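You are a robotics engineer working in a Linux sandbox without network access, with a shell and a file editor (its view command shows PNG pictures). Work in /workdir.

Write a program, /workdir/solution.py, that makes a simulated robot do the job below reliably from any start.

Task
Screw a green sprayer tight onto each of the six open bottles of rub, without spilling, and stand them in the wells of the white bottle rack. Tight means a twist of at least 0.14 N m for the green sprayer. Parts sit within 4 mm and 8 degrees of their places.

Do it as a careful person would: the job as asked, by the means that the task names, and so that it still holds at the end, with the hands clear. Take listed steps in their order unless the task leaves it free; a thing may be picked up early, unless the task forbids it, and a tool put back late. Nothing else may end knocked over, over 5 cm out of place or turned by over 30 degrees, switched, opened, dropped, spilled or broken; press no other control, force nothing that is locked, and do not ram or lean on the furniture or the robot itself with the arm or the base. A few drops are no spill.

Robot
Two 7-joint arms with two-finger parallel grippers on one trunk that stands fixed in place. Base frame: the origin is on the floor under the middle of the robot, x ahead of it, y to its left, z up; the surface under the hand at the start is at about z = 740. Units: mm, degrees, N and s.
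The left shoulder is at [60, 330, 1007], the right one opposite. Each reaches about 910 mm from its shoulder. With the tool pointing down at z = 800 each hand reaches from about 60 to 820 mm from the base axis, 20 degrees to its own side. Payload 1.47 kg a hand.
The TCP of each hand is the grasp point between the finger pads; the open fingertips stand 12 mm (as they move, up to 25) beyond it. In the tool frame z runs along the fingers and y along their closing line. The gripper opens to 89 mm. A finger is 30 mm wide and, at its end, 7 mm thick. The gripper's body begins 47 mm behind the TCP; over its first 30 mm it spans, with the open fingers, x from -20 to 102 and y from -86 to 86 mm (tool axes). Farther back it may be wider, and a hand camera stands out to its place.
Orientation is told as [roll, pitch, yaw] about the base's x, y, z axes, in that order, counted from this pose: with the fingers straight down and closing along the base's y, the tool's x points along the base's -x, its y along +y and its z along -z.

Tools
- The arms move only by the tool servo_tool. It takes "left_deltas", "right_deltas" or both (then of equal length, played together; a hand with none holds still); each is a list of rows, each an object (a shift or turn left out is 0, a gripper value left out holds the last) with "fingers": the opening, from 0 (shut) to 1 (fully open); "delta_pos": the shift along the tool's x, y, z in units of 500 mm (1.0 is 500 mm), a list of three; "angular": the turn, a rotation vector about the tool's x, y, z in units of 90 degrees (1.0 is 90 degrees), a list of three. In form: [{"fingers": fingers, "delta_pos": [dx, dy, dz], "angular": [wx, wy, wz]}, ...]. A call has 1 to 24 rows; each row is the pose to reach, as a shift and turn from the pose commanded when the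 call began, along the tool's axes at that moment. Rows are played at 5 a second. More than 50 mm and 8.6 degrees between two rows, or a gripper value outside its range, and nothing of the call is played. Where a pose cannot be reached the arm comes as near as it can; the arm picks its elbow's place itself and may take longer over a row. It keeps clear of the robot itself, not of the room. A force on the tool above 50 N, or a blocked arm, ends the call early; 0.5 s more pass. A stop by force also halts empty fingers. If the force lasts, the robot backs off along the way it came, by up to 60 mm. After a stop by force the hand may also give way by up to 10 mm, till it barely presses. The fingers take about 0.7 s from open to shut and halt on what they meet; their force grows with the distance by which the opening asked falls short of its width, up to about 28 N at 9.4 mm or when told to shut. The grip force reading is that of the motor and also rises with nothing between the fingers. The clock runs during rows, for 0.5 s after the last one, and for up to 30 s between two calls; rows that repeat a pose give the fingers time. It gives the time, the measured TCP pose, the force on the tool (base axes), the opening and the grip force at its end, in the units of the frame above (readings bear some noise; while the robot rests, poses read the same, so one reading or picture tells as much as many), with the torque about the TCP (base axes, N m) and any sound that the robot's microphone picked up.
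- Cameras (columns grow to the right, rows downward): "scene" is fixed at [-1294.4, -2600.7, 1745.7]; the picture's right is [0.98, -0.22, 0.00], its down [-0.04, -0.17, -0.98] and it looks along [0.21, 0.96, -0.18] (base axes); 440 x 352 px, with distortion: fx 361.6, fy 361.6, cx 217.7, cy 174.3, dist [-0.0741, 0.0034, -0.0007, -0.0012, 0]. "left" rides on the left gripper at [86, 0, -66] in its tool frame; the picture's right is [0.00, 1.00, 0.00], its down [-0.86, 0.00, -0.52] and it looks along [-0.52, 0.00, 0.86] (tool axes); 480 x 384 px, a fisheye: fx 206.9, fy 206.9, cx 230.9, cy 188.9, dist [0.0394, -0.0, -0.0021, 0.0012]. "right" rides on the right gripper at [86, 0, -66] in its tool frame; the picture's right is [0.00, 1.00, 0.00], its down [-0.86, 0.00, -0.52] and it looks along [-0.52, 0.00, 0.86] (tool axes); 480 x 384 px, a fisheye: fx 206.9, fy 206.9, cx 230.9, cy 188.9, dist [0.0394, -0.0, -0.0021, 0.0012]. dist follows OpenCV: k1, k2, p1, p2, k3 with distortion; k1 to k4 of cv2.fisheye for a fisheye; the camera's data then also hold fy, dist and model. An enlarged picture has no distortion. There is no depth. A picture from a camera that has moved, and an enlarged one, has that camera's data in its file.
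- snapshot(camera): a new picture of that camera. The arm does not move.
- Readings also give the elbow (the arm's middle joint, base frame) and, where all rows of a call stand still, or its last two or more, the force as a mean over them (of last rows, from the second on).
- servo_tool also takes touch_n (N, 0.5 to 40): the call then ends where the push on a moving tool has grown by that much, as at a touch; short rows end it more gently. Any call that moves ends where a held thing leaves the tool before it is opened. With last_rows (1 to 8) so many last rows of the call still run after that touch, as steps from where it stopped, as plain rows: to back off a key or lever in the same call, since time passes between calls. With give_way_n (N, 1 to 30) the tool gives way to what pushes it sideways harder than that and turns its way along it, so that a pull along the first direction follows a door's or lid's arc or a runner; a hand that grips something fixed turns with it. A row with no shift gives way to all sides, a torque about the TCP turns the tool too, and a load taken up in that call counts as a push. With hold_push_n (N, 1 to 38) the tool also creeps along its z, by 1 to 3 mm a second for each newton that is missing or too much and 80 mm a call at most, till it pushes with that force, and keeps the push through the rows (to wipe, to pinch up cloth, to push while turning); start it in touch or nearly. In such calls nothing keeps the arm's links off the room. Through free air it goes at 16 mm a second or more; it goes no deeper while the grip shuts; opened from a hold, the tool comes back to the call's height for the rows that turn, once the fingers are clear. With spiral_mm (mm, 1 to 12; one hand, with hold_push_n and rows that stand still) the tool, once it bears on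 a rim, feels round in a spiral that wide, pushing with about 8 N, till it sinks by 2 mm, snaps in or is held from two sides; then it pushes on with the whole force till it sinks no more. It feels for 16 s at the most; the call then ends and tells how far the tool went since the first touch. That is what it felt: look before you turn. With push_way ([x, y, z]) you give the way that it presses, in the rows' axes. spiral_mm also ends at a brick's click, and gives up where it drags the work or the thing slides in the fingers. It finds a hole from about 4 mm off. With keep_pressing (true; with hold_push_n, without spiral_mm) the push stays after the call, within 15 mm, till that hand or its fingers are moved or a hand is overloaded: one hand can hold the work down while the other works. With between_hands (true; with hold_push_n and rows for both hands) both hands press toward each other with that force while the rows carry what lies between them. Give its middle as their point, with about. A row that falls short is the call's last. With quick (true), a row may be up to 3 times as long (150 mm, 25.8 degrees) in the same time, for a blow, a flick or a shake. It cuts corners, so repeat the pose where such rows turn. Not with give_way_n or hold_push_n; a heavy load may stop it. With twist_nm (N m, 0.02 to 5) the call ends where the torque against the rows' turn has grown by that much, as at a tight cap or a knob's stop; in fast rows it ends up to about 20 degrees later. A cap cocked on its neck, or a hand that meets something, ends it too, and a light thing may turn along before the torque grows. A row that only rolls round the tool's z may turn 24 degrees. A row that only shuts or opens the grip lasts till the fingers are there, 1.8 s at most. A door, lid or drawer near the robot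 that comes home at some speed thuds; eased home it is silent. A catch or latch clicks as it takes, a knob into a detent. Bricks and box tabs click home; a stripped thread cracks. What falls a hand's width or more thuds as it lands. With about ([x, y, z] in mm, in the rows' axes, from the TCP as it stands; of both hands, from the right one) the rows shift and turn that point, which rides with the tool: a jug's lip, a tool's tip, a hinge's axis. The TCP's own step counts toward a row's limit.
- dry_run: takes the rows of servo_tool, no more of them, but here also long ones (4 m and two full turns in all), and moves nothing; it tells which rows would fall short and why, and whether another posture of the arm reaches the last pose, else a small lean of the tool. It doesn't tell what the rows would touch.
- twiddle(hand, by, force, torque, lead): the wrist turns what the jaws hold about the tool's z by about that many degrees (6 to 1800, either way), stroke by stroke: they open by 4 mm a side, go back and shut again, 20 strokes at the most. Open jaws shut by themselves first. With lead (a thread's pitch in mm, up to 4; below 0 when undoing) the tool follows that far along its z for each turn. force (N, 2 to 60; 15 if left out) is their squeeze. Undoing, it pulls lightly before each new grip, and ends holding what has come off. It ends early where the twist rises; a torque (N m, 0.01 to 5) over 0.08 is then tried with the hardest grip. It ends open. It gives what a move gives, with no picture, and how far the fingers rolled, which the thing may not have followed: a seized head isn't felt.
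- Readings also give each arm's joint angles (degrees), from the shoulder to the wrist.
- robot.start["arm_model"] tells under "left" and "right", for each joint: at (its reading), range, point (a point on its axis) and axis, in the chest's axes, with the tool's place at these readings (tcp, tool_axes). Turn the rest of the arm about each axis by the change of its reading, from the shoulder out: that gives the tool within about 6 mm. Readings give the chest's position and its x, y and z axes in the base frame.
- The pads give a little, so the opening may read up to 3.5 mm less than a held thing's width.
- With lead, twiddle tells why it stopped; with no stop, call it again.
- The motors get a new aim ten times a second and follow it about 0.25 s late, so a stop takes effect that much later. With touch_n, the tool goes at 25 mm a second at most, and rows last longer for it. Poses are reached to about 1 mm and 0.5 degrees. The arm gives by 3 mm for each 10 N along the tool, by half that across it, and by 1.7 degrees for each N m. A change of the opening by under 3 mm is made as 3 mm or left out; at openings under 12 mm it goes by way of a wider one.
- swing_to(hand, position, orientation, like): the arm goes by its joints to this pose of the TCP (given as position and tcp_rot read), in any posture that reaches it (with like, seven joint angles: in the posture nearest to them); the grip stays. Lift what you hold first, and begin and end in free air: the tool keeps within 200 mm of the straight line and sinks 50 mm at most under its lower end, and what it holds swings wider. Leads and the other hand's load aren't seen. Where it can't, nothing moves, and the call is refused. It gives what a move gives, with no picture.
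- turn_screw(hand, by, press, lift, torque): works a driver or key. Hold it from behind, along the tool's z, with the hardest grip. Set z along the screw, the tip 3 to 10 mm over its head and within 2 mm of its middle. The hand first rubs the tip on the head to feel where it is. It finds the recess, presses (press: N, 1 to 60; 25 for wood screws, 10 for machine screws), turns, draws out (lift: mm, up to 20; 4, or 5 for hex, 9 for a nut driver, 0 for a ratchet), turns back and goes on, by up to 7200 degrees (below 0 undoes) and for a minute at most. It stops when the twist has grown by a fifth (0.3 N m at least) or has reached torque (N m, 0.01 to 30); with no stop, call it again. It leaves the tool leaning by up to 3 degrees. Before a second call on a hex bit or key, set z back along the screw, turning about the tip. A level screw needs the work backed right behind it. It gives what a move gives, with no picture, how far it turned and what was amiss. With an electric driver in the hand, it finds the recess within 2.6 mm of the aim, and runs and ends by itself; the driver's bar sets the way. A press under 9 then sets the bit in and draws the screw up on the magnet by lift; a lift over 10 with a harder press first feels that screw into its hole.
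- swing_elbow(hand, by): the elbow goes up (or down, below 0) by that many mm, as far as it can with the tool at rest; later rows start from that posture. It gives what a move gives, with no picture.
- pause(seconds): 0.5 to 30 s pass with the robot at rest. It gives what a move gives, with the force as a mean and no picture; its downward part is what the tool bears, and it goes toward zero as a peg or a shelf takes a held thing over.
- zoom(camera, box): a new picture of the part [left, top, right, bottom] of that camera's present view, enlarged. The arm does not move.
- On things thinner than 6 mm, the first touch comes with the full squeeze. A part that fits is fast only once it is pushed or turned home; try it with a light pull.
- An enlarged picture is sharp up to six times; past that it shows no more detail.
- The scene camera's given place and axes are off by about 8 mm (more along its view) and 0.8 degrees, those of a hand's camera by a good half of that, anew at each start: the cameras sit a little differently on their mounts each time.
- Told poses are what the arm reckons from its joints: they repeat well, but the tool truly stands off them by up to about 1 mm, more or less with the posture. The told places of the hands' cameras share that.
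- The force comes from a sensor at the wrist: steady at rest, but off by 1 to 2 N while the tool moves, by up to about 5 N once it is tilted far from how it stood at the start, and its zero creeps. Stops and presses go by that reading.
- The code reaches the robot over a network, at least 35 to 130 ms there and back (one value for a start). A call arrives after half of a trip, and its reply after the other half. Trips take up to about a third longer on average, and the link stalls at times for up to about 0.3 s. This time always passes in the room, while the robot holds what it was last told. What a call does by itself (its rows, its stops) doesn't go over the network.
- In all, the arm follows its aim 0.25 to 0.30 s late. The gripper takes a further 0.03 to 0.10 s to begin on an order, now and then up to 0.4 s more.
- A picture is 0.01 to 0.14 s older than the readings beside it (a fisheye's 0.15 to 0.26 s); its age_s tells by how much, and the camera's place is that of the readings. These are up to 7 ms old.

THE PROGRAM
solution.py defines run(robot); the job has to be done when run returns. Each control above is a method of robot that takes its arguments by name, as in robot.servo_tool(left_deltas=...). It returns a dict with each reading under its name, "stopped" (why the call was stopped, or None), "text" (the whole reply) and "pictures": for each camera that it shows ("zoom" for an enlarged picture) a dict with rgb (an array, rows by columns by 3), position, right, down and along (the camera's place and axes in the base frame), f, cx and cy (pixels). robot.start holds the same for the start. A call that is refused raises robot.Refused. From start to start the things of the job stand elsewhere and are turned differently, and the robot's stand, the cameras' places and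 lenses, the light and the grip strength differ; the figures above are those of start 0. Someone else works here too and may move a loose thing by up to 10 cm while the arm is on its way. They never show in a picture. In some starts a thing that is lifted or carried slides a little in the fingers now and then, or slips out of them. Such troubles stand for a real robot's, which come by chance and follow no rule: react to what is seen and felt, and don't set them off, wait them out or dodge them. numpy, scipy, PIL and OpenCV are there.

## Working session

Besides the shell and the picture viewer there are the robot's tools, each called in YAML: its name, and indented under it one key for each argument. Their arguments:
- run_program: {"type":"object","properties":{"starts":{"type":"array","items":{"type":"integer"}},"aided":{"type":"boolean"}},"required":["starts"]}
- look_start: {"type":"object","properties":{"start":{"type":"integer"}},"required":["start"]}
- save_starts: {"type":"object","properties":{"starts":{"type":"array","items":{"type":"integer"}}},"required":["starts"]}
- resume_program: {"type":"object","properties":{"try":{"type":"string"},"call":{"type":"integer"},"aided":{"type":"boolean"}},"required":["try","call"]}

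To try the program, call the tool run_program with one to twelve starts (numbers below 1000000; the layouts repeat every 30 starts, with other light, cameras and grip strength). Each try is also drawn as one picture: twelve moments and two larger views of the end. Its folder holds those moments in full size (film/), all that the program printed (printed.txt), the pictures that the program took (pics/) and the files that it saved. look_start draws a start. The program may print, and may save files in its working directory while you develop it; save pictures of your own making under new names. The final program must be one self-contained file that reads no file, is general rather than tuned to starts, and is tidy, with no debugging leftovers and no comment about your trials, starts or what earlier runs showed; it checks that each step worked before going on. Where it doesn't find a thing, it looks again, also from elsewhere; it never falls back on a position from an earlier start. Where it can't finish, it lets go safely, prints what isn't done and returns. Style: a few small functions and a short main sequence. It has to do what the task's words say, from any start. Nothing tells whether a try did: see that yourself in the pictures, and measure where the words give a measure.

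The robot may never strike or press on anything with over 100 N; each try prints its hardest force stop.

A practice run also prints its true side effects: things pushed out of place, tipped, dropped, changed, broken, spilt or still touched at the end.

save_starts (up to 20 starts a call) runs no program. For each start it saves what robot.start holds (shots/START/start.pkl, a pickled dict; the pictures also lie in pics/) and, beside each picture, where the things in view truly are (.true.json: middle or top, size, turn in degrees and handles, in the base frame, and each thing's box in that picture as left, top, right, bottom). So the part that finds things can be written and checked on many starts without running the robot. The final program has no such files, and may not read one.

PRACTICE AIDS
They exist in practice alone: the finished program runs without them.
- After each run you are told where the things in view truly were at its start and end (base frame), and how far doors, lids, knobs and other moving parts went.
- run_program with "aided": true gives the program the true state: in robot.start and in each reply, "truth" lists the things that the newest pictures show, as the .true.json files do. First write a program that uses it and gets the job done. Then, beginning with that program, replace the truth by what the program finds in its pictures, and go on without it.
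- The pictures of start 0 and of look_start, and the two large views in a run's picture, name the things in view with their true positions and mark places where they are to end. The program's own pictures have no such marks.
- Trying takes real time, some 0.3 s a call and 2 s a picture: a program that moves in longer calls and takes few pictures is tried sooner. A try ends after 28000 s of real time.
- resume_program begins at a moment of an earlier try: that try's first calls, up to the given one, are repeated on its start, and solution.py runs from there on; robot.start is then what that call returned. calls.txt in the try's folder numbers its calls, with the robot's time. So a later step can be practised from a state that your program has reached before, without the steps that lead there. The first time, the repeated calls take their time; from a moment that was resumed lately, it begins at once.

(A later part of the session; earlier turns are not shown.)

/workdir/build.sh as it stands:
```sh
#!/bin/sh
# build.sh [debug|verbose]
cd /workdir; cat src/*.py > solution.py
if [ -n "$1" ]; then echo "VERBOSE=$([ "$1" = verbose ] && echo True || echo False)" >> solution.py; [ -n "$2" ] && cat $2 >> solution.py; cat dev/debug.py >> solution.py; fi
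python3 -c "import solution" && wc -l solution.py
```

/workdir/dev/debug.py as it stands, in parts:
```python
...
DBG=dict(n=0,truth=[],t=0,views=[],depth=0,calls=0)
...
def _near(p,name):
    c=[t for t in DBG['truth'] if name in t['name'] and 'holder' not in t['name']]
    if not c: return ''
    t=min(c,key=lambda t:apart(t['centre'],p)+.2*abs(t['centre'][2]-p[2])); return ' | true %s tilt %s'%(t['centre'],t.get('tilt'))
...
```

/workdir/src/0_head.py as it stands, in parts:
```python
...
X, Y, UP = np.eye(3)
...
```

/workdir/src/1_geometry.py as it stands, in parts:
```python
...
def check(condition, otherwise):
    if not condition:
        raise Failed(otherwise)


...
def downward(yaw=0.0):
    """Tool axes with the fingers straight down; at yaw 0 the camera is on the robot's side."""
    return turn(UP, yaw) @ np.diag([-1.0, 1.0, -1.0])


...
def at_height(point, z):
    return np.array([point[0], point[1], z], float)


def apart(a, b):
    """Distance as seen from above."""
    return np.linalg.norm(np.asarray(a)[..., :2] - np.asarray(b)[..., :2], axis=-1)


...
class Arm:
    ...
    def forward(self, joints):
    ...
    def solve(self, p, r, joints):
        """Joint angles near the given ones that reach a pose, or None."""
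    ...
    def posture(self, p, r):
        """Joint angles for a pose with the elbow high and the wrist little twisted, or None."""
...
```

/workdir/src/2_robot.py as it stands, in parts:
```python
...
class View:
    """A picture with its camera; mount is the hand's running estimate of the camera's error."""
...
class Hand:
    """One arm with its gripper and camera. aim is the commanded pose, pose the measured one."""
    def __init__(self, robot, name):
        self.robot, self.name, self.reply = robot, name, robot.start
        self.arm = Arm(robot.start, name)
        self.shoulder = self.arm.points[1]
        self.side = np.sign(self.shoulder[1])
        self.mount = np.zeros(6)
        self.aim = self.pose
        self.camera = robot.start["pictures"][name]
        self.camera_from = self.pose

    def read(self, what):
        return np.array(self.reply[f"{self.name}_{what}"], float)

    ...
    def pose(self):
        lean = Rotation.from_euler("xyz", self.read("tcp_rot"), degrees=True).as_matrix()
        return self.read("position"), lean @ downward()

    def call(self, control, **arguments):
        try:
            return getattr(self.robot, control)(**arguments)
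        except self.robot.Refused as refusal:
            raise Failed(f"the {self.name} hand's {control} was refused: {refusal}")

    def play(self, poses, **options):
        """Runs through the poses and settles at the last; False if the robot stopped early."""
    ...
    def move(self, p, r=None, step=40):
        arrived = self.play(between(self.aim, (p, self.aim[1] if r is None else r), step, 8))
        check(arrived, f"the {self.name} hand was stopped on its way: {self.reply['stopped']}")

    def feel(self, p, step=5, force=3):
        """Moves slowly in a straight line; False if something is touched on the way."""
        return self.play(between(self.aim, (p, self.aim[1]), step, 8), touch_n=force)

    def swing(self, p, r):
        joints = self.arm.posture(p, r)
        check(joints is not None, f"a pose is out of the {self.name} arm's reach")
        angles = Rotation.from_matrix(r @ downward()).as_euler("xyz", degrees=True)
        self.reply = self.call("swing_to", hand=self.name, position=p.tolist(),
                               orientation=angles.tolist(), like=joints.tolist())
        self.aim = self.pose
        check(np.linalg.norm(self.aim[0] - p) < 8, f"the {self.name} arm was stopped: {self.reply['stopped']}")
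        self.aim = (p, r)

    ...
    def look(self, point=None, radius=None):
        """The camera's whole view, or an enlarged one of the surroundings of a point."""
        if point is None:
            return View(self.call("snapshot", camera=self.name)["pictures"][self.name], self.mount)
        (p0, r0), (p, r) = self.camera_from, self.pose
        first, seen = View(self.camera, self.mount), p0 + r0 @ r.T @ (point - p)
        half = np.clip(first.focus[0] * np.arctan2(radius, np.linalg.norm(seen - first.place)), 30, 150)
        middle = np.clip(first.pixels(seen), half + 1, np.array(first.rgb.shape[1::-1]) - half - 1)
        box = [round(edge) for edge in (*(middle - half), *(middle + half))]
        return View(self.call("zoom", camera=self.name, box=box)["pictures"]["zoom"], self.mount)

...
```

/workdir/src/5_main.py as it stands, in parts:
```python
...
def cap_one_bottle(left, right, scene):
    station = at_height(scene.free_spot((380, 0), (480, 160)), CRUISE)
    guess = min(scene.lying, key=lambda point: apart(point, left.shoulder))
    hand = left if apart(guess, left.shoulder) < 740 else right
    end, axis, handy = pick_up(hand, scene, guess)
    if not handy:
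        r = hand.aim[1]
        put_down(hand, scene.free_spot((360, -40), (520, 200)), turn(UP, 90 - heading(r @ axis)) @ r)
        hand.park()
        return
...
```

```bash
cd /workdir && python3 - <<'E'
s=open('src/2_robot.py').read()
a=s.index('    def swing('); b=s.index('        angles = Rotation.from_matrix(r @ downward())')
s=s[:a]+'''    def swing(self, p, r, joints=None, halvings=3):
        """Goes by the joints to a pose, in parts where the tool would stray from the straight way."""
        joints = self.arm.posture(p, r) if joints is None else joints
        check(joints is not None, f"a pose is out of the {self.name} arm's reach")
        halfway, middle = (self.pose[0] + p) / 2, (self.read("joint angles") + joints) / 2
        stray, axes = self.arm.forward(middle)[:2]
        if halvings and (stray[2] < halfway[2] - 25 or apart(stray, halfway) > 60):
            self.swing(halfway, axes, self.arm.solve(halfway, axes, middle), halvings - 1)
            return self.swing(p, r, joints, halvings - 1)
'''+s[b:]
open('src/2_robot.py','w').write(s)
s=open('src/5_main.py').read()
s=s.replace("(380, 0), (480, 160)","(400, -20), (500, 120)")
open('src/5_main.py','w').write(s)
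E
./build.sh verbose
```

```text
905 solution.py
```

run_program:
  starts: [3]
  aided: true

```text
start 3: the program ran to its end; ended at 199 s after 127 calls; force stops 0; side effects: cap sprayer is still touched; picture: runs/018_start3/film.png
truly, at the start (base frame, mm): white bottle rack middle [530.0, 43.0, 750.0], turned -89.0 degrees; open bottle of rub middle [441.0, -167.0, 771.0], turned -46.0 degrees; open bottle of rub middle [501.0, -170.0, 771.0], turned 1.0 degrees; open bottle of rub middle [561.0, -173.0, 771.0], turned 48.0 degrees; open bottle of rub middle [444.0, -109.0, 771.0], turned 95.0 degrees; open bottle of rub middle [504.0, -112.0, 771.0], turned 142.0 degrees; open bottle of rub middle [564.0, -115.0, 771.0], turned -171.0 degrees; green sprayer middle [472.0, 274.0, 752.0], turned 102.0 degrees; green sprayer middle [423.0, 139.0, 752.0], turned 163.0 degrees; green sprayer middle [434.0, 2.0, 752.0], turned 51.0 degrees; green sprayer middle [663.0, 329.0, 752.0], turned 74.0 degrees; green sprayer middle [564.0, 362.0, 752.0], turned -139.0 degrees; green sprayer middle [646.0, 48.0, 752.0], turned 31.0 degrees; pink sprayer holder middle [555.0, 245.0, 764.0], turned -90.0 degrees; small blue tray middle [502.0, -141.0, 747.0], turned -93.0 degrees; capping leaflet middle [784.0, 24.0, 873.0], turned -82.0 degrees
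truly, at the end (base frame, mm): white bottle rack middle [530.0, 43.0, 750.0], turned -89.0 degrees; open bottle of rub middle [441.0, -167.0, 771.0], turned -46.0 degrees; open bottle of rub middle [501.0, -170.0, 771.0], turned 1.0 degrees; open bottle of rub middle [561.0, -173.0, 771.0], turned 48.0 degrees; open bottle of rub middle [444.0, -109.0, 771.0], turned 95.0 degrees; open bottle of rub middle [504.0, -112.0, 771.0], turned 142.0 degrees; open bottle of rub middle [564.0, -115.0, 771.0], turned -171.0 degrees; green sprayer middle [472.0, 274.0, 752.0], turned 102.0 degrees; green sprayer middle [565.0, -112.0, 801.0], turned 86.0 degrees; green sprayer middle [434.0, 2.0, 752.0], turned 51.0 degrees; green sprayer middle [663.0, 329.0, 752.0], turned 74.0 degrees; green sprayer middle [564.0, 362.0, 752.0], turned -139.0 degrees; green sprayer middle [646.0, 48.0, 752.0], turned 31.0 degrees; small blue tray middle [502.0, -141.0, 747.0], turned -93.0 degrees; capping leaflet middle [784.0, 24.0, 873.0], turned -82.0 degrees; pink sprayer holder middle [555.0, 245.0, 764.0], turned -90.0 degrees
 in row 12 (right hand): the force on the tool changed by as much as was asked; the  [563.3, -113.1, 838.4] F [-0.1, -0.5, 0.7] op 16.0
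      c99 right servo_tool stop: stopped in row 3 (right hand): the force on the tool changed by as much as was asked; the   [561.1, -114.7, 838.7] F [-0.3, -0.2, 1.1] op 16.0
      c102 right servo_tool stop: stopped in row 3 (right hand): the force on the tool changed by as much as was asked; the   [563.4, -113.9, 837.9] F [-0.5, -0.3, 0.1] op 16.0
      c105 right servo_tool stop: stopped in row 3 (right hand): the force on the tool changed by as much as was asked; the   [562.8, -112.7, 838.3] F [0.0, -0.2, 0.8] op 16.0
      c108 right servo_tool stop: stopped in row 3 (right hand): the force on the tool changed by as much as was asked; the   [562.5, -115.9, 838.2] F [0.0, -0.5, 0.4] op 16.0
      c111 right servo_tool stop: stopped in row 3 (right hand): the force on the tool changed by as much as was asked; the   [559.4, -113.7, 838.5] F [-0.3, -0.2, 0.6] op 16.0
      c114 right servo_tool stop: stopped in row 3 (right hand): the force on the tool changed by as much as was asked; the   [564.8, -113.9, 838.4] F [-0.2, -0.1, 0.1] op 16.0
      c117 right servo_tool stop: stopped in row 3 (right hand): the force on the tool changed by as much as was asked; the   [560.8, -112.3, 838.6] F [-0.3, -0.1, 1.0] op 16.0
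      c120 right servo_tool stop: stopped in row 3 (right hand): the force on the tool changed by as much as was asked; the   [564.3, -116.3, 838.4] F [-0.2, -0.2, 0.6] op 16.0
      c123 right servo_tool stop: stopped in row 3 (right hand): the force on the tool changed by as much as was asked; the   [561.5, -116.1, 838.3] F [-0.3, -0.3, 0.8] op 16.0
      c126 right servo_tool stop: stopped in row 3 (right hand): the force on the tool changed by as much as was asked; the   [563.7, -111.6, 838.6] F [-0.1, -0.2, 0.3] op 16.0
  !! c88-127 t198 insert(right,[ 564. -112.  744.]) failed: the sprayer did not come to rest on the thread
Traceback (most recent call last):
  File "solution.py", line 891, in g
    try: r=f(*a,**k)
           ~^^^^^^^^
  File "solution.py", line 732, in insert
    check(SEAT - 3 < end[2] - foot[2] < SEAT + 8, "the sprayer did not come to rest on the thread")
    ~~~~~^^^^^^^^^^^^^^^^^^^^^^^^^^^^^^^^^^^^^^^^^^^^^^^^^^^^^^^^^^^^^^^^^^^^^^^^^^^^^^^^^^^^^^^^^^
  File "solution.py", line 54, in check
    raise Failed(otherwise)
<run_path>.Failed: the sprayer did not come to rest on the thread
```

```bash
cd /workdir && tail -8 runs/008_start3/printed.txt | cut -c1-250; echo; head -30 runs/009_start3/printed.txt | cut -c1-220; grep -n "fit_sprayer\|find_bottle\|hang" runs/018_start3/printed.txt | cut -c1-200; sed -n '/find_bottle/,+5p' runs/018_start3/printed.txt | cut -c1-250
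```

```text
    green sprayer [430.0, 1.0, 1000.0] 80.0 1
t 30.5 right [444.6, -107.6, 899.4] [0.2, 0.1, 0.1] F [0.0, -0.1, 0.0] M [0.01, -0.01, 0.0] op 16.3 27.6 stop  err [ 0.6  1.4 -0.6] []
    open bottle of rub [444.0, -109.0, 771.0] 95.0 0
    green sprayer [444.0, -107.0, 857.0] 80.0 1
t 33.3 right [444.4, -109.7, 849.6] [0.2, 0.1, 0.1] F [-0.1, -0.2, 0.0] M [0.01, -0.01, 0.0] op 16.3 27.8 stop  err [ 0.4 -0.7 -0.4] []
t 36.2 right [443.7, -108.1, 831.1] [-0.3, -0.4, 0.1] F [-0.2, 0.1, 0.2] M [0.0, 0.0, 0.0] op 16.3 28.0 stop stopped in row 11 (right hand): the force on the tool changed by as mu err [-0.3  0.9  3.1] []
    open bottle of rub [444.0, -108.0, 771.0] 96.0 1
    green sprayer [444.0, -108.0, 789.0] 80.0 1

dict_keys(['stopped', 'text', 'time', 'left_position', 'left_tcp_rot', 'left_ft_force', 'left_moment', 'left_opening', 'left_grip_force', 'left_joint angles', 'left_elbow', 'right_position', 'right_tcp_rot', 'right_ft_fo
t 37.8 right [444.2, -108.8, 831.3] [-0.1, -0.3, -39.8] F [-0.1, -0.1, 0.1] M [0.01, 0.0, 0.01] op 16.3 27.9 stop   []
    open bottle of rub [445.0, -109.0, 771.0] 56.0 1
    green sprayer [444.0, -109.0, 789.0] 40.0 1
t 39.4 right [445.0, -108.1, 830.7] [-0.1, -0.2, -79.9] F [-1.0, -1.0, 4.4] M [-0.01, 0.1, 0.01] op 16.3 28.4 stop   []
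    open bottle of rub [446.0, -108.0, 771.0] 52.0 1
    green sprayer [445.0, -108.0, 789.0] 0.0 1
t 41.4 right [445.5, -107.5, 829.8] [0.2, 0.1, -140.0] F [-1.2, 0.2, 8.3] M [0.14, 0.08, 0.01] op 16.3 28.2 stop   []
    open bottle of rub [446.0, -108.0, 771.0] 51.0 1
    green sprayer [446.0, -107.0, 788.0] -60.0 1
t 43.4 right [447.6, -107.4, 829.2] [-0.2, 0.4, 159.8] F [-2.3, -2.0, 19.1] M [-0.09, 0.05, 0.01] op 16.3 27.3 stop   []
    open bottle of rub [448.0, -107.0, 771.0] 50.0 1
    green sprayer [448.0, -107.0, 787.0] -120.0 1
t 45.3 right [447.7, -107.5, 828.7] [-0.5, 0.3, 100.1] F [-2.4, -0.1, 20.1] M [-0.09, 0.13, 0.02] op 16.3 28.0 stop   []
    open bottle of rub [448.0, -107.0, 771.0] 49.0 1
    green sprayer [448.0, -108.0, 787.0] -180.0 1
time: 45.3
left_position: [429.8, 114.2, 997.3]
left_tcp_rot: [-179.9, -83.0, 89.8]
left_ft_force: [-0.4, -0.8, 0.1]
left_moment: [0.0, 0.0, 0.07]
left_opening: 40.0
left_grip_force: 0.0
left_joint angles: [20.3, 9.4, -27.4, 141.4, 89.8, 103.2, 30.4]
left_elbow: [157.0, 320.2, 1287.9]
right_position: [447.7, -107.5, 828.7]
right_tcp_rot: [-0.5, 0.3, 100.1]
right_ft_force: [-2.4, -0.1, 20.1]
right_moment: [-0.09, 0.13, 0.02]
right_opening: 16.3
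4:  c62-62 t111 fit_sprayer -> ([423.5 141.7 752.4],[-0.246, 0.961, -0.125]) | true [423.0, 139.0, 752.0] tilt 97
6:  c66-66 t117 fit_sprayer -> ([423.6 141.7 751.1],[-0.245, 0.962, -0.124]) | true [423.0, 139.0, 752.0] tilt 97
10:  c81-81 t141 fit_sprayer -> ([398.8  76.7 972.8],[-0.005, -0.013, 1.0]) | true [400.0, 76.0, 972.0] tilt 0
13:  c91-91 t155 find_bottle -> [ 562.6 -114.1  744. ] | true [564.0, -115.0, 771.0] tilt 0
14:  c93-93 t159 fit_sprayer -> ([ 563.3 -113.9  898.4],[-0.011, 0.003, 1.0]) | true [564.0, -114.0, 897.0] tilt 1
15:  c92-93 t159 hang -> 41.67
16:      c96 right servo_tool stop: stopped in row 12 (right hand): the force on the tool changed by as much as was asked; the  [563.3, -113.1, 838.4] F [-0.1, -0.5, 0.7] op 16.0
17:      c99 right servo_tool stop: stopped in row 3 (right hand): the force on the tool changed by as much as was asked; the   [561.1, -114.7, 838.7] F [-0.3, -0.2, 1.1] op 16.0
18:      c102 right servo_tool stop: stopped in row 3 (right hand): the force on the tool changed by as much as was asked; the   [563.4, -113.9, 837.9] F [-0.5, -0.3, 0.1] op 16.0
19:      c105 right servo_tool stop: stopped in row 3 (right hand): the force on the tool changed by as much as was asked; the   [562.8, -112.7, 838.3] F [0.0, -0.2, 0.8] op 16.0
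20:      c108 right servo_tool stop: stopped in row 3 (right hand): the force on the tool changed by as much as was asked; the   [562.5, -115.9, 838.2] F [0.0, -0.5, 0.4] op 16.0
21:      c111 right servo_tool stop: stopped in row 3 (right hand): the force on the tool changed by as much as was asked; the   [559.4, -113.7, 838.5] F [-0.3, -0.2, 0.6] op 16.0
22:      c114 right servo_tool stop: stopped in row 3 (right hand): the force on the tool changed by as much as was asked; the   [564.8, -113.9, 838.4] F [-0.2, -0.1, 0.1] op 16.0
23:      c117 right servo_tool stop: stopped in row 3 (right hand): the force on the tool changed by as much as was asked; the   [560.8, -112.3, 838.6] F [-0.3, -0.1, 1.0] op 16.0
24:      c120 right servo_tool stop: stopped in row 3 (right hand): the force on the tool changed by as much as was asked; the   [564.3, -116.3, 838.4] F [-0.2, -0.2, 0.6] op 16.0
25:      c123 right servo_tool stop: stopped in row 3 (right hand): the force on the tool changed by as much as was asked; the   [561.5, -116.1, 838.3] F [-0.3, -0.3, 0.8] op 16.0
26:      c126 right servo_tool stop: stopped in row 3 (right hand): the force on the tool changed by as much as was asked; the   [563.7, -111.6, 838.6] F [-0.1, -0.2, 0.3] op 16.0
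  c91-91 t155 find_bottle -> [ 562.6 -114.1  744. ] | true [564.0, -115.0, 771.0] tilt 0
  c93-93 t159 fit_sprayer -> ([ 563.3 -113.9  898.4],[-0.011, 0.003, 1.0]) | true [564.0, -114.0, 897.0] tilt 1
  c92-93 t159 hang -> 41.67
      c96 right servo_tool stop: stopped in row 12 (right hand): the force on the tool changed by as much as was asked; the  [563.3, -113.1, 838.4] F [-0.1, -0.5, 0.7] op 16.0
      c99 right servo_tool stop: stopped in row 3 (right hand): the force on the tool changed by as much as was asked; the   [561.1, -114.7, 838.7] F [-0.3, -0.2, 1.1] op 16.0
      c102 right servo_tool stop: stopped in row 3 (right hand): the force on the tool changed by as much as was asked; the   [563.4, -113.9, 837.9] F [-0.5, -0.3, 0.1] op 16.0
```

```bash
cd /workdir && python3 - <<'E'
s=open('src/2_robot.py').read()
s=s.replace('''        self.camera = robot.start["pictures"][name]
        self.camera_from = self.pose
''','''        self.first_view, self.first_pose = self.look(), self.pose
''')
s=s.replace('''        (p0, r0), (p, r) = self.camera_from, self.pose
        first, seen = View(self.camera, self.mount), p0 + r0 @ r.T @ (point - p)
''','''        first, (p0, r0), (p, r) = self.first_view, self.first_pose, self.pose
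        seen = p0 + r0 @ r.T @ (point - p)
''')
open('src/2_robot.py','w').write(s)
E
cat > dev/x1.py <<'E'
def see(h,tag=''):
    h.call('snapshot',camera=h.name); p=h.pose[0]
    print(tag,'tcp',p,'F',h.read('ft_force'),'M',h.read('moment').round(2).tolist(),_near(p-42*UP,'green'),_near(p-60*UP,'bottle of'))
def run(robot):
    R=Hand(robot,'right'); p0,r=R.aim; c=np.array([562.7,-114.7,0]); rng=np.random.default_rng(1)
    for k,(mode,off) in enumerate([('own',(1.5,0)),('own',(0,-1.8)),('own',(-1.3,1.3)),('spiral',(1.5,0)),('spiral',(0,1.8)),('spiral',(-1.5,-1.5))]):
        R.move(at_height(R.pose[0],845),r,step=5); R.call('snapshot',camera='right')
        b=min([t for t in DBG['truth'] if 'bottle of' in t['name']],key=lambda t:apart(t['centre'],c))['centre']; c=np.array([b[0]-1.3,b[1]+.3,0])
        R.move(c+[*off,845]); R.feel(c+[*off,826]); see(R,mode+' touch')
        p=R.pose[0]
        if mode=='own':
            t=np.sqrt(np.arange(1,45)/44)
            R.play([(p+[2.5*u*np.cos(u*16),2.5*u*np.sin(u*16),-1.2],r) for u in t]); see(R,'  dither')
            R.move(p-1.2*UP); R.feel(at_height(p,826))
        else:
            R.reply=R.call('servo_tool',right_deltas=[{}]*3,hold_push_n=5,spiral_mm=3); R.aim=R.pose; print([l for l in R.reply['text'].split('\n') if not l.startswith(('left','right','chest'))][:3])
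        see(R,'  end')
E
./build.sh debug dev/x1.py
```

```text
921 solution.py
```

resume_program:
  try: "018_start3"
  call: 96
  aided: true

```text
start 3: the program ran to its end; ended at 281 s after 55 calls; force stops 0; side effects: cap sprayer is still touched; picture: runs/019_start3/film.png
truly, at the start (base frame, mm): white bottle rack middle [530.0, 43.0, 750.0], turned -89.0 degrees; open bottle of rub middle [441.0, -167.0, 771.0], turned -46.0 degrees; open bottle of rub middle [501.0, -170.0, 771.0], turned 1.0 degrees; open bottle of rub middle [561.0, -173.0, 771.0], turned 48.0 degrees; open bottle of rub middle [444.0, -109.0, 771.0], turned 95.0 degrees; open bottle of rub middle [504.0, -112.0, 771.0], turned 142.0 degrees; open bottle of rub middle [564.0, -115.0, 771.0], turned -171.0 degrees; green sprayer middle [472.0, 274.0, 752.0], turned 102.0 degrees; green sprayer middle [423.0, 139.0, 752.0], turned 163.0 degrees; green sprayer middle [434.0, 2.0, 752.0], turned 51.0 degrees; green sprayer middle [663.0, 329.0, 752.0], turned 74.0 degrees; green sprayer middle [564.0, 362.0, 752.0], turned -139.0 degrees; green sprayer middle [646.0, 48.0, 752.0], turned 31.0 degrees; pink sprayer holder middle [555.0, 245.0, 764.0], turned -90.0 degrees; small blue tray middle [502.0, -141.0, 747.0], turned -93.0 degrees; capping leaflet middle [784.0, 24.0, 873.0], turned -82.0 degrees
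truly, at the end (base frame, mm): white bottle rack middle [530.0, 43.0, 750.0], turned -89.0 degrees; open bottle of rub middle [441.0, -167.0, 771.0], turned -46.0 degrees; open bottle of rub middle [501.0, -170.0, 771.0], turned 1.0 degrees; open bottle of rub middle [561.0, -173.0, 771.0], turned 48.0 degrees; open bottle of rub middle [444.0, -109.0, 771.0], turned 95.0 degrees; open bottle of rub middle [504.0, -112.0, 771.0], turned 142.0 degrees; open bottle of rub middle [568.0, -122.0, 771.0], turned -161.0 degrees; green sprayer middle [472.0, 274.0, 752.0], turned 102.0 degrees; green sprayer middle [568.0, -122.0, 789.0], turned 86.0 degrees; green sprayer middle [434.0, 2.0, 752.0], turned 51.0 degrees; green sprayer middle [663.0, 329.0, 752.0], turned 74.0 degrees; green sprayer middle [564.0, 362.0, 752.0], turned -139.0 degrees; green sprayer middle [646.0, 48.0, 752.0], turned 31.0 degrees; small blue tray middle [503.0, -141.0, 747.0], turned -93.0 degrees; capping leaflet middle [784.0, 24.0, 873.0], turned -82.0 degrees; pink sprayer holder middle [555.0, 245.0, 764.0], turned -90.0 degrees
8.0, 771.0] tilt 1
      c27 right servo_tool stop: stopped in row 5 (right hand): the force on the tool changed by as much as was asked; the   [561.2, -116.5, 832.0] F [0.0, -0.2, 0.9] op 16.0
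own touch tcp [ 561.2 -116.5  832. ] F [ 0.  -0.2  0.9] M [0.04, -0.05, 0.0]  | true [562.0, -117.0, 789.0] tilt 1  | true [562.0, -117.0, 771.0] tilt 1
  dither tcp [ 558.7 -116.5  831.9] F [0.3 0.7 2.8] M [0.12, -0.03, 0.01]  | true [560.0, -117.0, 789.0] tilt 1  | true [560.0, -117.0, 771.0] tilt 1
      c33 right servo_tool stop: stopped in row 2 (right hand): the force on the tool changed by as much as was asked; the   [560.2, -116.8, 832.0] F [-0.4, -0.5, 2.3] op 16.0
  end tcp [ 560.2 -116.8  832. ] F [-0.4 -0.5  2.3] M [0.03, -0.03, 0.0]  | true [561.0, -117.0, 789.0] tilt 1  | true [561.0, -117.0, 771.0] tilt 1
      c38 right servo_tool stop: stopped in row 5 (right hand): the force on the tool changed by as much as was asked; the   [561.8, -116.4, 832.0] F [0.1, -0.2, 0.8] op 16.0
spiral touch tcp [ 561.8 -116.4  832. ] F [ 0.1 -0.2  0.8] M [0.01, -0.05, 0.0]  | true [563.0, -117.0, 789.0] tilt 1  | true [563.0, -117.0, 771.0] tilt 1
['time: 237.6', 'the right tool went since the first touch: [3.1, 0.8, -0.2]']
  end tcp [ 566.4 -115.4  831.8] F [-0.7  1.4  5.4] M [0.17, 0.0, 0.01]  | true [568.0, -115.0, 789.0] tilt 0  | true [568.0, -115.0, 771.0] tilt 0
      c45 right servo_tool stop: stopped in row 4 (right hand): the force on the tool changed by as much as was asked; the   [563.8, -118.6, 831.9] F [-0.1, -0.2, 0.6] op 16.0
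spiral touch tcp [ 563.8 -118.6  831.9] F [-0.1 -0.2  0.6] M [0.02, -0.02, 0.01]  | true [565.0, -119.0, 789.0] tilt 1  | true [565.0, -119.0, 771.0] tilt 1
['time: 259.1', 'the right tool went since the first touch: [2.5, 0.8, -0.2]']
  end tcp [ 566.9 -117.5  831.7] F [-1.1  0.2  5.8] M [0.11, 0.04, 0.01]  | true [568.0, -118.0, 789.0] tilt 0  | true [568.0, -118.0, 771.0] tilt 0
      c52 right servo_tool stop: stopped in row 4 (right hand): the force on the tool changed by as much as was asked; the   [563.0, -122.5, 831.8] F [0.1, -0.5, 0.5] op 16.0
spiral touch tcp [ 563.  -122.5  831.8] F [ 0.1 -0.5  0.5] M [0.06, -0.04, 0.0]  | true [564.0, -123.0, 789.0] tilt 1  | true [564.0, -123.0, 771.0] tilt 1
['time: 280.9', 'the right tool went since the first touch: [2.6, 1.1, -0.1]']
  end tcp [ 566.9 -121.9  831.6] F [-0.7  0.9  5.2] M [0.2, -0.04, 0.01]  | true [568.0, -122.0, 789.0] tilt 0  | true [568.0, -122.0, 771.0] tilt 0
```

```bash
cd /workdir; head -20 runs/019_start3/printed.txt; cat src/0_head.py src/1_geometry.py src/2_robot.py
```

```text
      c5 right servo_tool stop: stopped in row 4 (right hand): the force on the tool changed by as much as was asked; the   [563.6, -115.3, 838.4] F [-0.1, -0.2, 1.0] op 16.0
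own touch tcp [ 563.6 -115.3  838.4] F [-0.1 -0.2  1. ] M [0.05, -0.02, 0.0]  | true [565.0, -116.0, 796.0] tilt 1  | true [564.0, -115.0, 771.0] tilt 1
  dither tcp [ 561.  -116.   838.6] F [ 0.  -0.1  3.1] M [0.04, -0.01, 0.0]  | true [562.0, -116.0, 796.0] tilt 1  | true [563.0, -115.0, 772.0] tilt 4
      c11 right servo_tool stop: stopped in row 3 (right hand): the force on the tool changed by as much as was asked; the   [563.9, -115.5, 831.9] F [-0.4, 0.0, 0.5] op 16.0
  end tcp [ 563.9 -115.5  831.9] F [-0.4  0.   0.5] M [-0.01, -0.06, 0.0]  | true [565.0, -116.0, 789.0] tilt 1  | true [565.0, -116.0, 771.0] tilt 1
      c16 right servo_tool stop: stopped in row 5 (right hand): the force on the tool changed by as much as was asked; the   [563.1, -117.9, 831.8] F [-0.2, -0.4, 0.6] op 16.0
own touch tcp [ 563.1 -117.9  831.8] F [-0.2 -0.4  0.6] M [0.05, -0.05, 0.0]  | true [564.0, -118.0, 789.0] tilt 1  | true [564.0, -118.0, 771.0] tilt 1
  dither tcp [ 560.4 -117.7  832. ] F [0.  0.6 2.9] M [0.14, -0.08, 0.01]  | true [562.0, -118.0, 789.0] tilt 1  | true [562.0, -118.0, 771.0] tilt 0
      c22 right servo_tool stop: stopped in row 2 (right hand): the force on the tool changed by as much as was asked; the   [561.0, -117.6, 831.8] F [-0.5, -0.6, 1.7] op 16.0
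  end tcp [ 561.  -117.6  831.8] F [-0.5 -0.6  1.7] M [0.04, -0.04, 0.0]  | true [563.0, -118.0, 789.0] tilt 1  | true [562.0, -118.0, 771.0] tilt 1
      c27 right servo_tool stop: stopped in row 5 (right hand): the force on the tool changed by as much as was asked; the   [561.2, -116.5, 832.0] F [0.0, -0.2, 0.9] op 16.0
own touch tcp [ 561.2 -116.5  832. ] F [ 0.  -0.2  0.9] M [0.04, -0.05, 0.0]  | true [562.0, -117.0, 789.0] tilt 1  | true [562.0, -117.0, 771.0] tilt 1
  dither tcp [ 558.7 -116.5  831.9] F [0.3 0.7 2.8] M [0.12, -0.03, 0.01]  | true [560.0, -117.0, 789.0] tilt 1  | true [560.0, -117.0, 771.0] tilt 1
      c33 right servo_tool stop: stopped in row 2 (right hand): the force on the tool changed by as much as was asked; the   [560.2, -116.8, 832.0] F [-0.4, -0.5, 2.3] op 16.0
  end tcp [ 560.2 -116.8  832. ] F [-0.4 -0.5  2.3] M [0.03, -0.03, 0.0]  | true [561.0, -117.0, 789.0] tilt 1  | true [561.0, -117.0, 771.0] tilt 1
      c38 right servo_tool stop: stopped in row 5 (right hand): the force on the tool changed by as much as was asked; the   [561.8, -116.4, 832.0] F [0.1, -0.2, 0.8] op 16.0
spiral touch tcp [ 561.8 -116.4  832. ] F [ 0.1 -0.2  0.8] M [0.01, -0.05, 0.0]  | true [563.0, -117.0, 789.0] tilt 1  | true [563.0, -117.0, 771.0] tilt 1
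['time: 237.6', 'the right tool went since the first touch: [3.1, 0.8, -0.2]']
  end tcp [ 566.4 -115.4  831.8] F [-0.7  1.4  5.4] M [0.17, 0.0, 0.01]  | true [568.0, -115.0, 789.0] tilt 0  | true [568.0, -115.0, 771.0] tilt 0
      c45 right servo_tool stop: stopped in row 4 (right hand): the force on the tool changed by as much as was asked; the   [563.8, -118.6, 831.9] F [-0.1, -0.2, 0.6] op 16.0
"""Screws a green sprayer tight onto each open bottle and stands the bottles in the rack.

Lengths are in mm and angles in degrees, in the base frame unless said otherwise.
"""
import warnings
from itertools import product

import cv2
import numpy as np
from scipy import ndimage
from scipy.optimize import least_squares
from scipy.spatial.transform import Rotation

warnings.filterwarnings("ignore", message="Gimbal lock")

X, Y, UP = np.eye(3)
CIRCLE = np.array([(np.cos(a), np.sin(a), 0) for a in np.radians(range(0, 360, 5))])

TABLE = 740.0
CRUISE = TABLE + 235
OPEN = 89.0
CAMERA = np.array([86.0, 0.0, -66.0])

RACK_TOP, WELL_RADIUS = TABLE + 21, 16.0
WELLS = 52.0 * np.array([(i, j, 0) for i in (-1, 0, 1) for j in (-0.5, 0.5)])
TRAY_FLOOR = TABLE + 4
# A bottle's radius, and heights over its foot: its shoulder, its mouth, a screwed-on sprayer's open end.
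BOTTLE_RADIUS, SHOULDER, MOUTH, SEAT = 15.0, 35.0, 54.0, 41.0
SEATED = TRAY_FLOOR + SEAT
# A sprayer's green parts as (distance from its open end, radius), and how far its tube stands out.
COLLAR, CAP = ((0.4, 10.2), (12.5, 10.2)), ((12.5, 8.5), (33.8, 7.4))
TUBE = 37.0
# How far over a sprayer's open end the TCP is when the fingers hold its cap or its collar from above.
BY_CAP, BY_COLLAR = 42.0, 27.0

# Grasps of a lying sprayer: (shift toward the cap, opening, pitch, roll, -1 with the camera on the cap's side).
HANDY_GRASPS = list(product((-2, -5, -8), (24, 27, 30), (-10, -5, 0, 5, 10), (-12, -6, 0, 6, 12), (1,)))
ANY_GRASPS = list(product((-8, -2, 6, 16, 26), (24, 27, 30), (-30, -20, -10, 0, 10, 20, 30), (-12, 0, 12), (1, -1)))
# Where a turning stroke begins (as for Hand.facing), how far it goes, and the twist to stop at (N m).
STROKE_FROM, STROKE, TWIST = 15, 110, 0.24
# Small shifts along the tool's x and y to try when a part comes down on a rim.
NUDGES = ((0, 0), (1.6, 0), (-1.6, 0), (0, 1.6), (0, -1.6), (3, 0), (-3, 0), (2, 2), (-2, -2), (2, -2), (-2, 2))


# ---------------------------------------------------------------- geometry


class Failed(Exception):
    """A step did not work out."""


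def check(condition, otherwise):
    if not condition:
        raise Failed(otherwise)


def unit(v):
    return np.asarray(v, float) / np.linalg.norm(v, axis=-1, keepdims=True)


def turn(axis, degrees):
    return Rotation.from_rotvec(np.asarray(axis, float) * degrees, degrees=True).as_matrix()


def angle(a, b):
    return np.degrees(np.arccos(np.clip(unit(a) @ unit(b), -1, 1)))


def frame(z, x):
    """Axes whose z is given and whose x is as near as can be to the given x."""
    z = unit(z)
    x = unit(x - z * (z @ x))
    return np.stack([x, np.cross(z, x), z], axis=1)


def downward(yaw=0.0):
    """Tool axes with the fingers straight down; at yaw 0 the camera is on the robot's side."""
    return turn(UP, yaw) @ np.diag([-1.0, 1.0, -1.0])


def heading(v):
    return np.degrees(np.arctan2(v[1], v[0]))


def at_height(point, z):
    return np.array([point[0], point[1], z], float)


def apart(a, b):
    """Distance as seen from above."""
    return np.linalg.norm(np.asarray(a)[..., :2] - np.asarray(b)[..., :2], axis=-1)


def between(start, end, shift, degrees):
    """Poses on the straight way to the end pose, at most the given shift and turn apart."""
    (p0, r0), (p1, r1) = start, end
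    spin = Rotation.from_matrix(r1 @ r0.T).as_rotvec(degrees=True)
    count = int(np.ceil(max(1, np.linalg.norm(p1 - p0) / shift, np.linalg.norm(spin) / degrees)))
    return [(p0 + (p1 - p0) * t, turn(spin, t) @ r0) for t in np.arange(1, count + 1) / count]


class Arm:
    """Kinematics of one arm, from the model that the robot gives."""

    def __init__(self, start, name):
        model, chest = start["arm_model"][name], np.array(start["chest position"])
        self.rest, self.range = np.array(model["at"]), np.array(model["range"])
        self.points, self.axes = model["point"] + chest, unit(model["axis"])
        self.tcp, self.tool = model["tcp"] + chest, np.array(model["tool_axes"]).T

    def forward(self, joints):
        turns = Rotation.from_rotvec(self.axes * (joints - self.rest)[:, None], degrees=True)
        r, t, points, axes = np.eye(3), np.zeros(3), [], []
        for point, axis, step in zip(self.points, self.axes, turns.as_matrix()):
            points.append(r @ point + t)
            axes.append(r @ axis)
            r, t = r @ step, t + r @ (point - step @ point)
        return r @ self.tcp + t, r @ self.tool, np.array(points), np.array(axes)

    def solve(self, p, r, joints):
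        """Joint angles near the given ones that reach a pose, or None."""
        low, high = self.range[:, 0] + 6, self.range[:, 1] - 6
        for _ in range(50):
            here, tool, points, axes = self.forward(joints)
            miss = np.r_[p - here, 200 * Rotation.from_matrix(r @ tool.T).as_rotvec()]
            if np.linalg.norm(miss) < 0.5:
                return joints
            slope = np.vstack([np.cross(axes, here - points).T, 200 * axes.T])
            push = slope.T @ miss
            slope[:, (joints <= low) & (push < 0) | (joints >= high) & (push > 0)] = 0
            step = np.degrees(slope.T @ np.linalg.solve(slope @ slope.T + 100 * np.eye(6), miss))
            joints = np.clip(joints + step * min(1, 25 / abs(step).max()), low, high)
        return None

    def posture(self, p, r):
        """Joint angles for a pose with the elbow high and the wrist little twisted, or None."""
        seeds = [np.array([45.0, 0, -20, 120, a, 50, b]) for a in (0, -70, 70) for b in (-120, 0, 120)]
        found = [q for q in (self.solve(p, r, seed) for seed in seeds) if q is not None]
        return min(found, default=None,
                   key=lambda q: abs(q) @ [0, 0, 0.5, 0, 0.3, 0, 0.1] - self.forward(q)[2][3, 2] / 2)


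# ---------------------------------------------------------------- cameras and hands


class View:
    """A picture with its camera; mount is the hand's running estimate of the camera's error."""

    def __init__(self, picture, mount):
        self.rgb, self.mount = picture["rgb"].astype(np.float32), mount
        self.told_place = np.array(picture["position"])
        self.told_axes = np.stack([picture[k] for k in ("right", "down", "along")], axis=1)
        self.focus = np.array([picture["f"], picture.get("fy", picture["f"])])
        self.middle = np.array([picture["cx"], picture["cy"]])
        self.bend = picture["dist"] if picture.get("model") == "fisheye" else None

    @property
    def place(self):
        return self.told_place + self.told_axes @ self.mount[:3]

    @property
    def axes(self):
        return self.told_axes @ turn(self.mount[3:], 1)

    def pixels(self, points):
        local = (points - self.place) @ self.axes
        if self.bend is None:
            scale = 1 / np.maximum(local[..., 2], 1e-3)
        else:
            radius = np.hypot(local[..., 0], local[..., 1]) + 1e-9
            off = np.arctan2(radius, local[..., 2])
            scale = off * np.polyval([*self.bend[::-1], 1], off ** 2) / radius
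        return self.middle + self.focus * local[..., :2] * scale[..., None]

    def sample(self, image, points):
        """The image's values where a two-way array of points shows; nan outside it."""
        return cv2.remap(np.float32(image), np.float32(self.pixels(points)), None, cv2.INTER_LINEAR,
                         borderValue=(np.nan,) * 4)


class Hand:
    """One arm with its gripper and camera. aim is the commanded pose, pose the measured one."""

    def __init__(self, robot, name):
        self.robot, self.name, self.reply = robot, name, robot.start
        self.arm = Arm(robot.start, name)
        self.shoulder = self.arm.points[1]
        self.side = np.sign(self.shoulder[1])
        self.mount = np.zeros(6)
        self.aim = self.pose
        self.first_view, self.first_pose = self.look(), self.pose

    def read(self, what):
        return np.array(self.reply[f"{self.name}_{what}"], float)

    @property
    def pose(self):
        lean = Rotation.from_euler("xyz", self.read("tcp_rot"), degrees=True).as_matrix()
        return self.read("position"), lean @ downward()

    def call(self, control, **arguments):
        try:
            return getattr(self.robot, control)(**arguments)
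        except self.robot.Refused as refusal:
            raise Failed(f"the {self.name} hand's {control} was refused: {refusal}")

    def play(self, poses, **options):
        """Runs through the poses and settles at the last; False if the robot stopped early."""
        for first in range(0, len(poses), 22):
            part, (p0, r0) = poses[first:first + 22], self.aim
            rows = [{"delta_pos": ((p - p0) @ r0 / 500).tolist(),
                     "angular": (Rotation.from_matrix(r0.T @ r).as_rotvec(degrees=True) / 90).tolist()}
                    for p, r in part + part[-1:]]
            self.reply = self.call("servo_tool", **{f"{self.name}_deltas": rows}, **options)
            if self.reply["stopped"] or np.linalg.norm(self.pose[0] - part[-1][0]) > 8:
                self.aim = self.pose
                return False
            self.aim = part[-1]
        return True

    def move(self, p, r=None, step=40):
        arrived = self.play(between(self.aim, (p, self.aim[1] if r is None else r), step, 8))
        check(arrived, f"the {self.name} hand was stopped on its way: {self.reply['stopped']}")

    def feel(self, p, step=5, force=3):
        """Moves slowly in a straight line; False if something is touched on the way."""
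        return self.play(between(self.aim, (p, self.aim[1]), step, 8), touch_n=force)

    def swing(self, p, r, joints=None, halvings=3):
        """Goes by the joints to a pose, in parts where the tool would stray from the straight way."""
        joints = self.arm.posture(p, r) if joints is None else joints
        check(joints is not None, f"a pose is out of the {self.name} arm's reach")
        halfway, middle = (self.pose[0] + p) / 2, (self.read("joint angles") + joints) / 2
        stray, axes = self.arm.forward(middle)[:2]
        if halvings and (stray[2] < halfway[2] - 25 or apart(stray, halfway) > 60):
            self.swing(halfway, axes, self.arm.solve(halfway, axes, middle), halvings - 1)
            return self.swing(p, r, joints, halvings - 1)
        angles = Rotation.from_matrix(r @ downward()).as_euler("xyz", degrees=True)
        self.reply = self.call("swing_to", hand=self.name, position=p.tolist(),
                               orientation=angles.tolist(), like=joints.tolist())
        self.aim = self.pose
        check(np.linalg.norm(self.aim[0] - p) < 8, f"the {self.name} arm was stopped: {self.reply['stopped']}")
        self.aim = (p, r)

    def spare_reach(self, p, r):
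        return 700 - np.linalg.norm(p - 245 * r[:, 2] - self.shoulder)

    def within_reach(self, p, r):
        """The point itself, or the nearest one toward the shoulder that the arm reaches with ease."""
        inward = unit(at_height(self.shoulder - p, 0))
        while self.spare_reach(p, r) < 0 and apart(p, self.shoulder) > 300:
            p = p + 2 * inward
        return p

    def facing(self, point, beside):
        """Top-down tool axes with the camera turned so far clockwise from the shoulder's side."""
        return downward(heading(point - self.shoulder) - beside)

    def rise(self):
        p, r = self.aim
        if p[2] < CRUISE:
            self.move(self.within_reach(at_height(p, CRUISE), r))

    def travel(self, p, r):
        """Goes to a pose by way of a height that clears everything on the table."""
        self.rise()
        self.swing(self.within_reach(at_height(p, max(p[2], CRUISE)), r), r)
        if np.linalg.norm(self.aim[0] - p) > 0.1:
            self.move(p, r)

    def park(self):
        self.travel(np.array([330, 400 * self.side, TABLE + 290]), downward(-30))

    def holds(self, width):
        return abs(self.read("opening") - width) < 2.5

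    def grip(self, millimetres):
        """Sets the fingers and returns the opening that they come to."""
        self.reply = self.call("servo_tool", **{f"{self.name}_deltas": [{"fingers": millimetres / OPEN}]})
        return float(self.read("opening"))

    def look(self, point=None, radius=None):
        """The camera's whole view, or an enlarged one of the surroundings of a point."""
        if point is None:
            return View(self.call("snapshot", camera=self.name)["pictures"][self.name], self.mount)
        first, (p0, r0), (p, r) = self.first_view, self.first_pose, self.pose
        seen = p0 + r0 @ r.T @ (point - p)
        half = np.clip(first.focus[0] * np.arctan2(radius, np.linalg.norm(seen - first.place)), 30, 150)
        middle = np.clip(first.pixels(seen), half + 1, np.array(first.rgb.shape[1::-1]) - half - 1)
        box = [round(edge) for edge in (*(middle - half), *(middle + half))]
        return View(self.call("zoom", camera=self.name, box=box)["pictures"]["zoom"], self.mount)

    def look_down(self, point, radius, r, z):
        """An enlarged view of a point from as straight above it as the arm reaches."""
        self.travel(self.within_reach(at_height(point - r @ CAMERA, z), r), r)
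        return self.look(point, radius)
```

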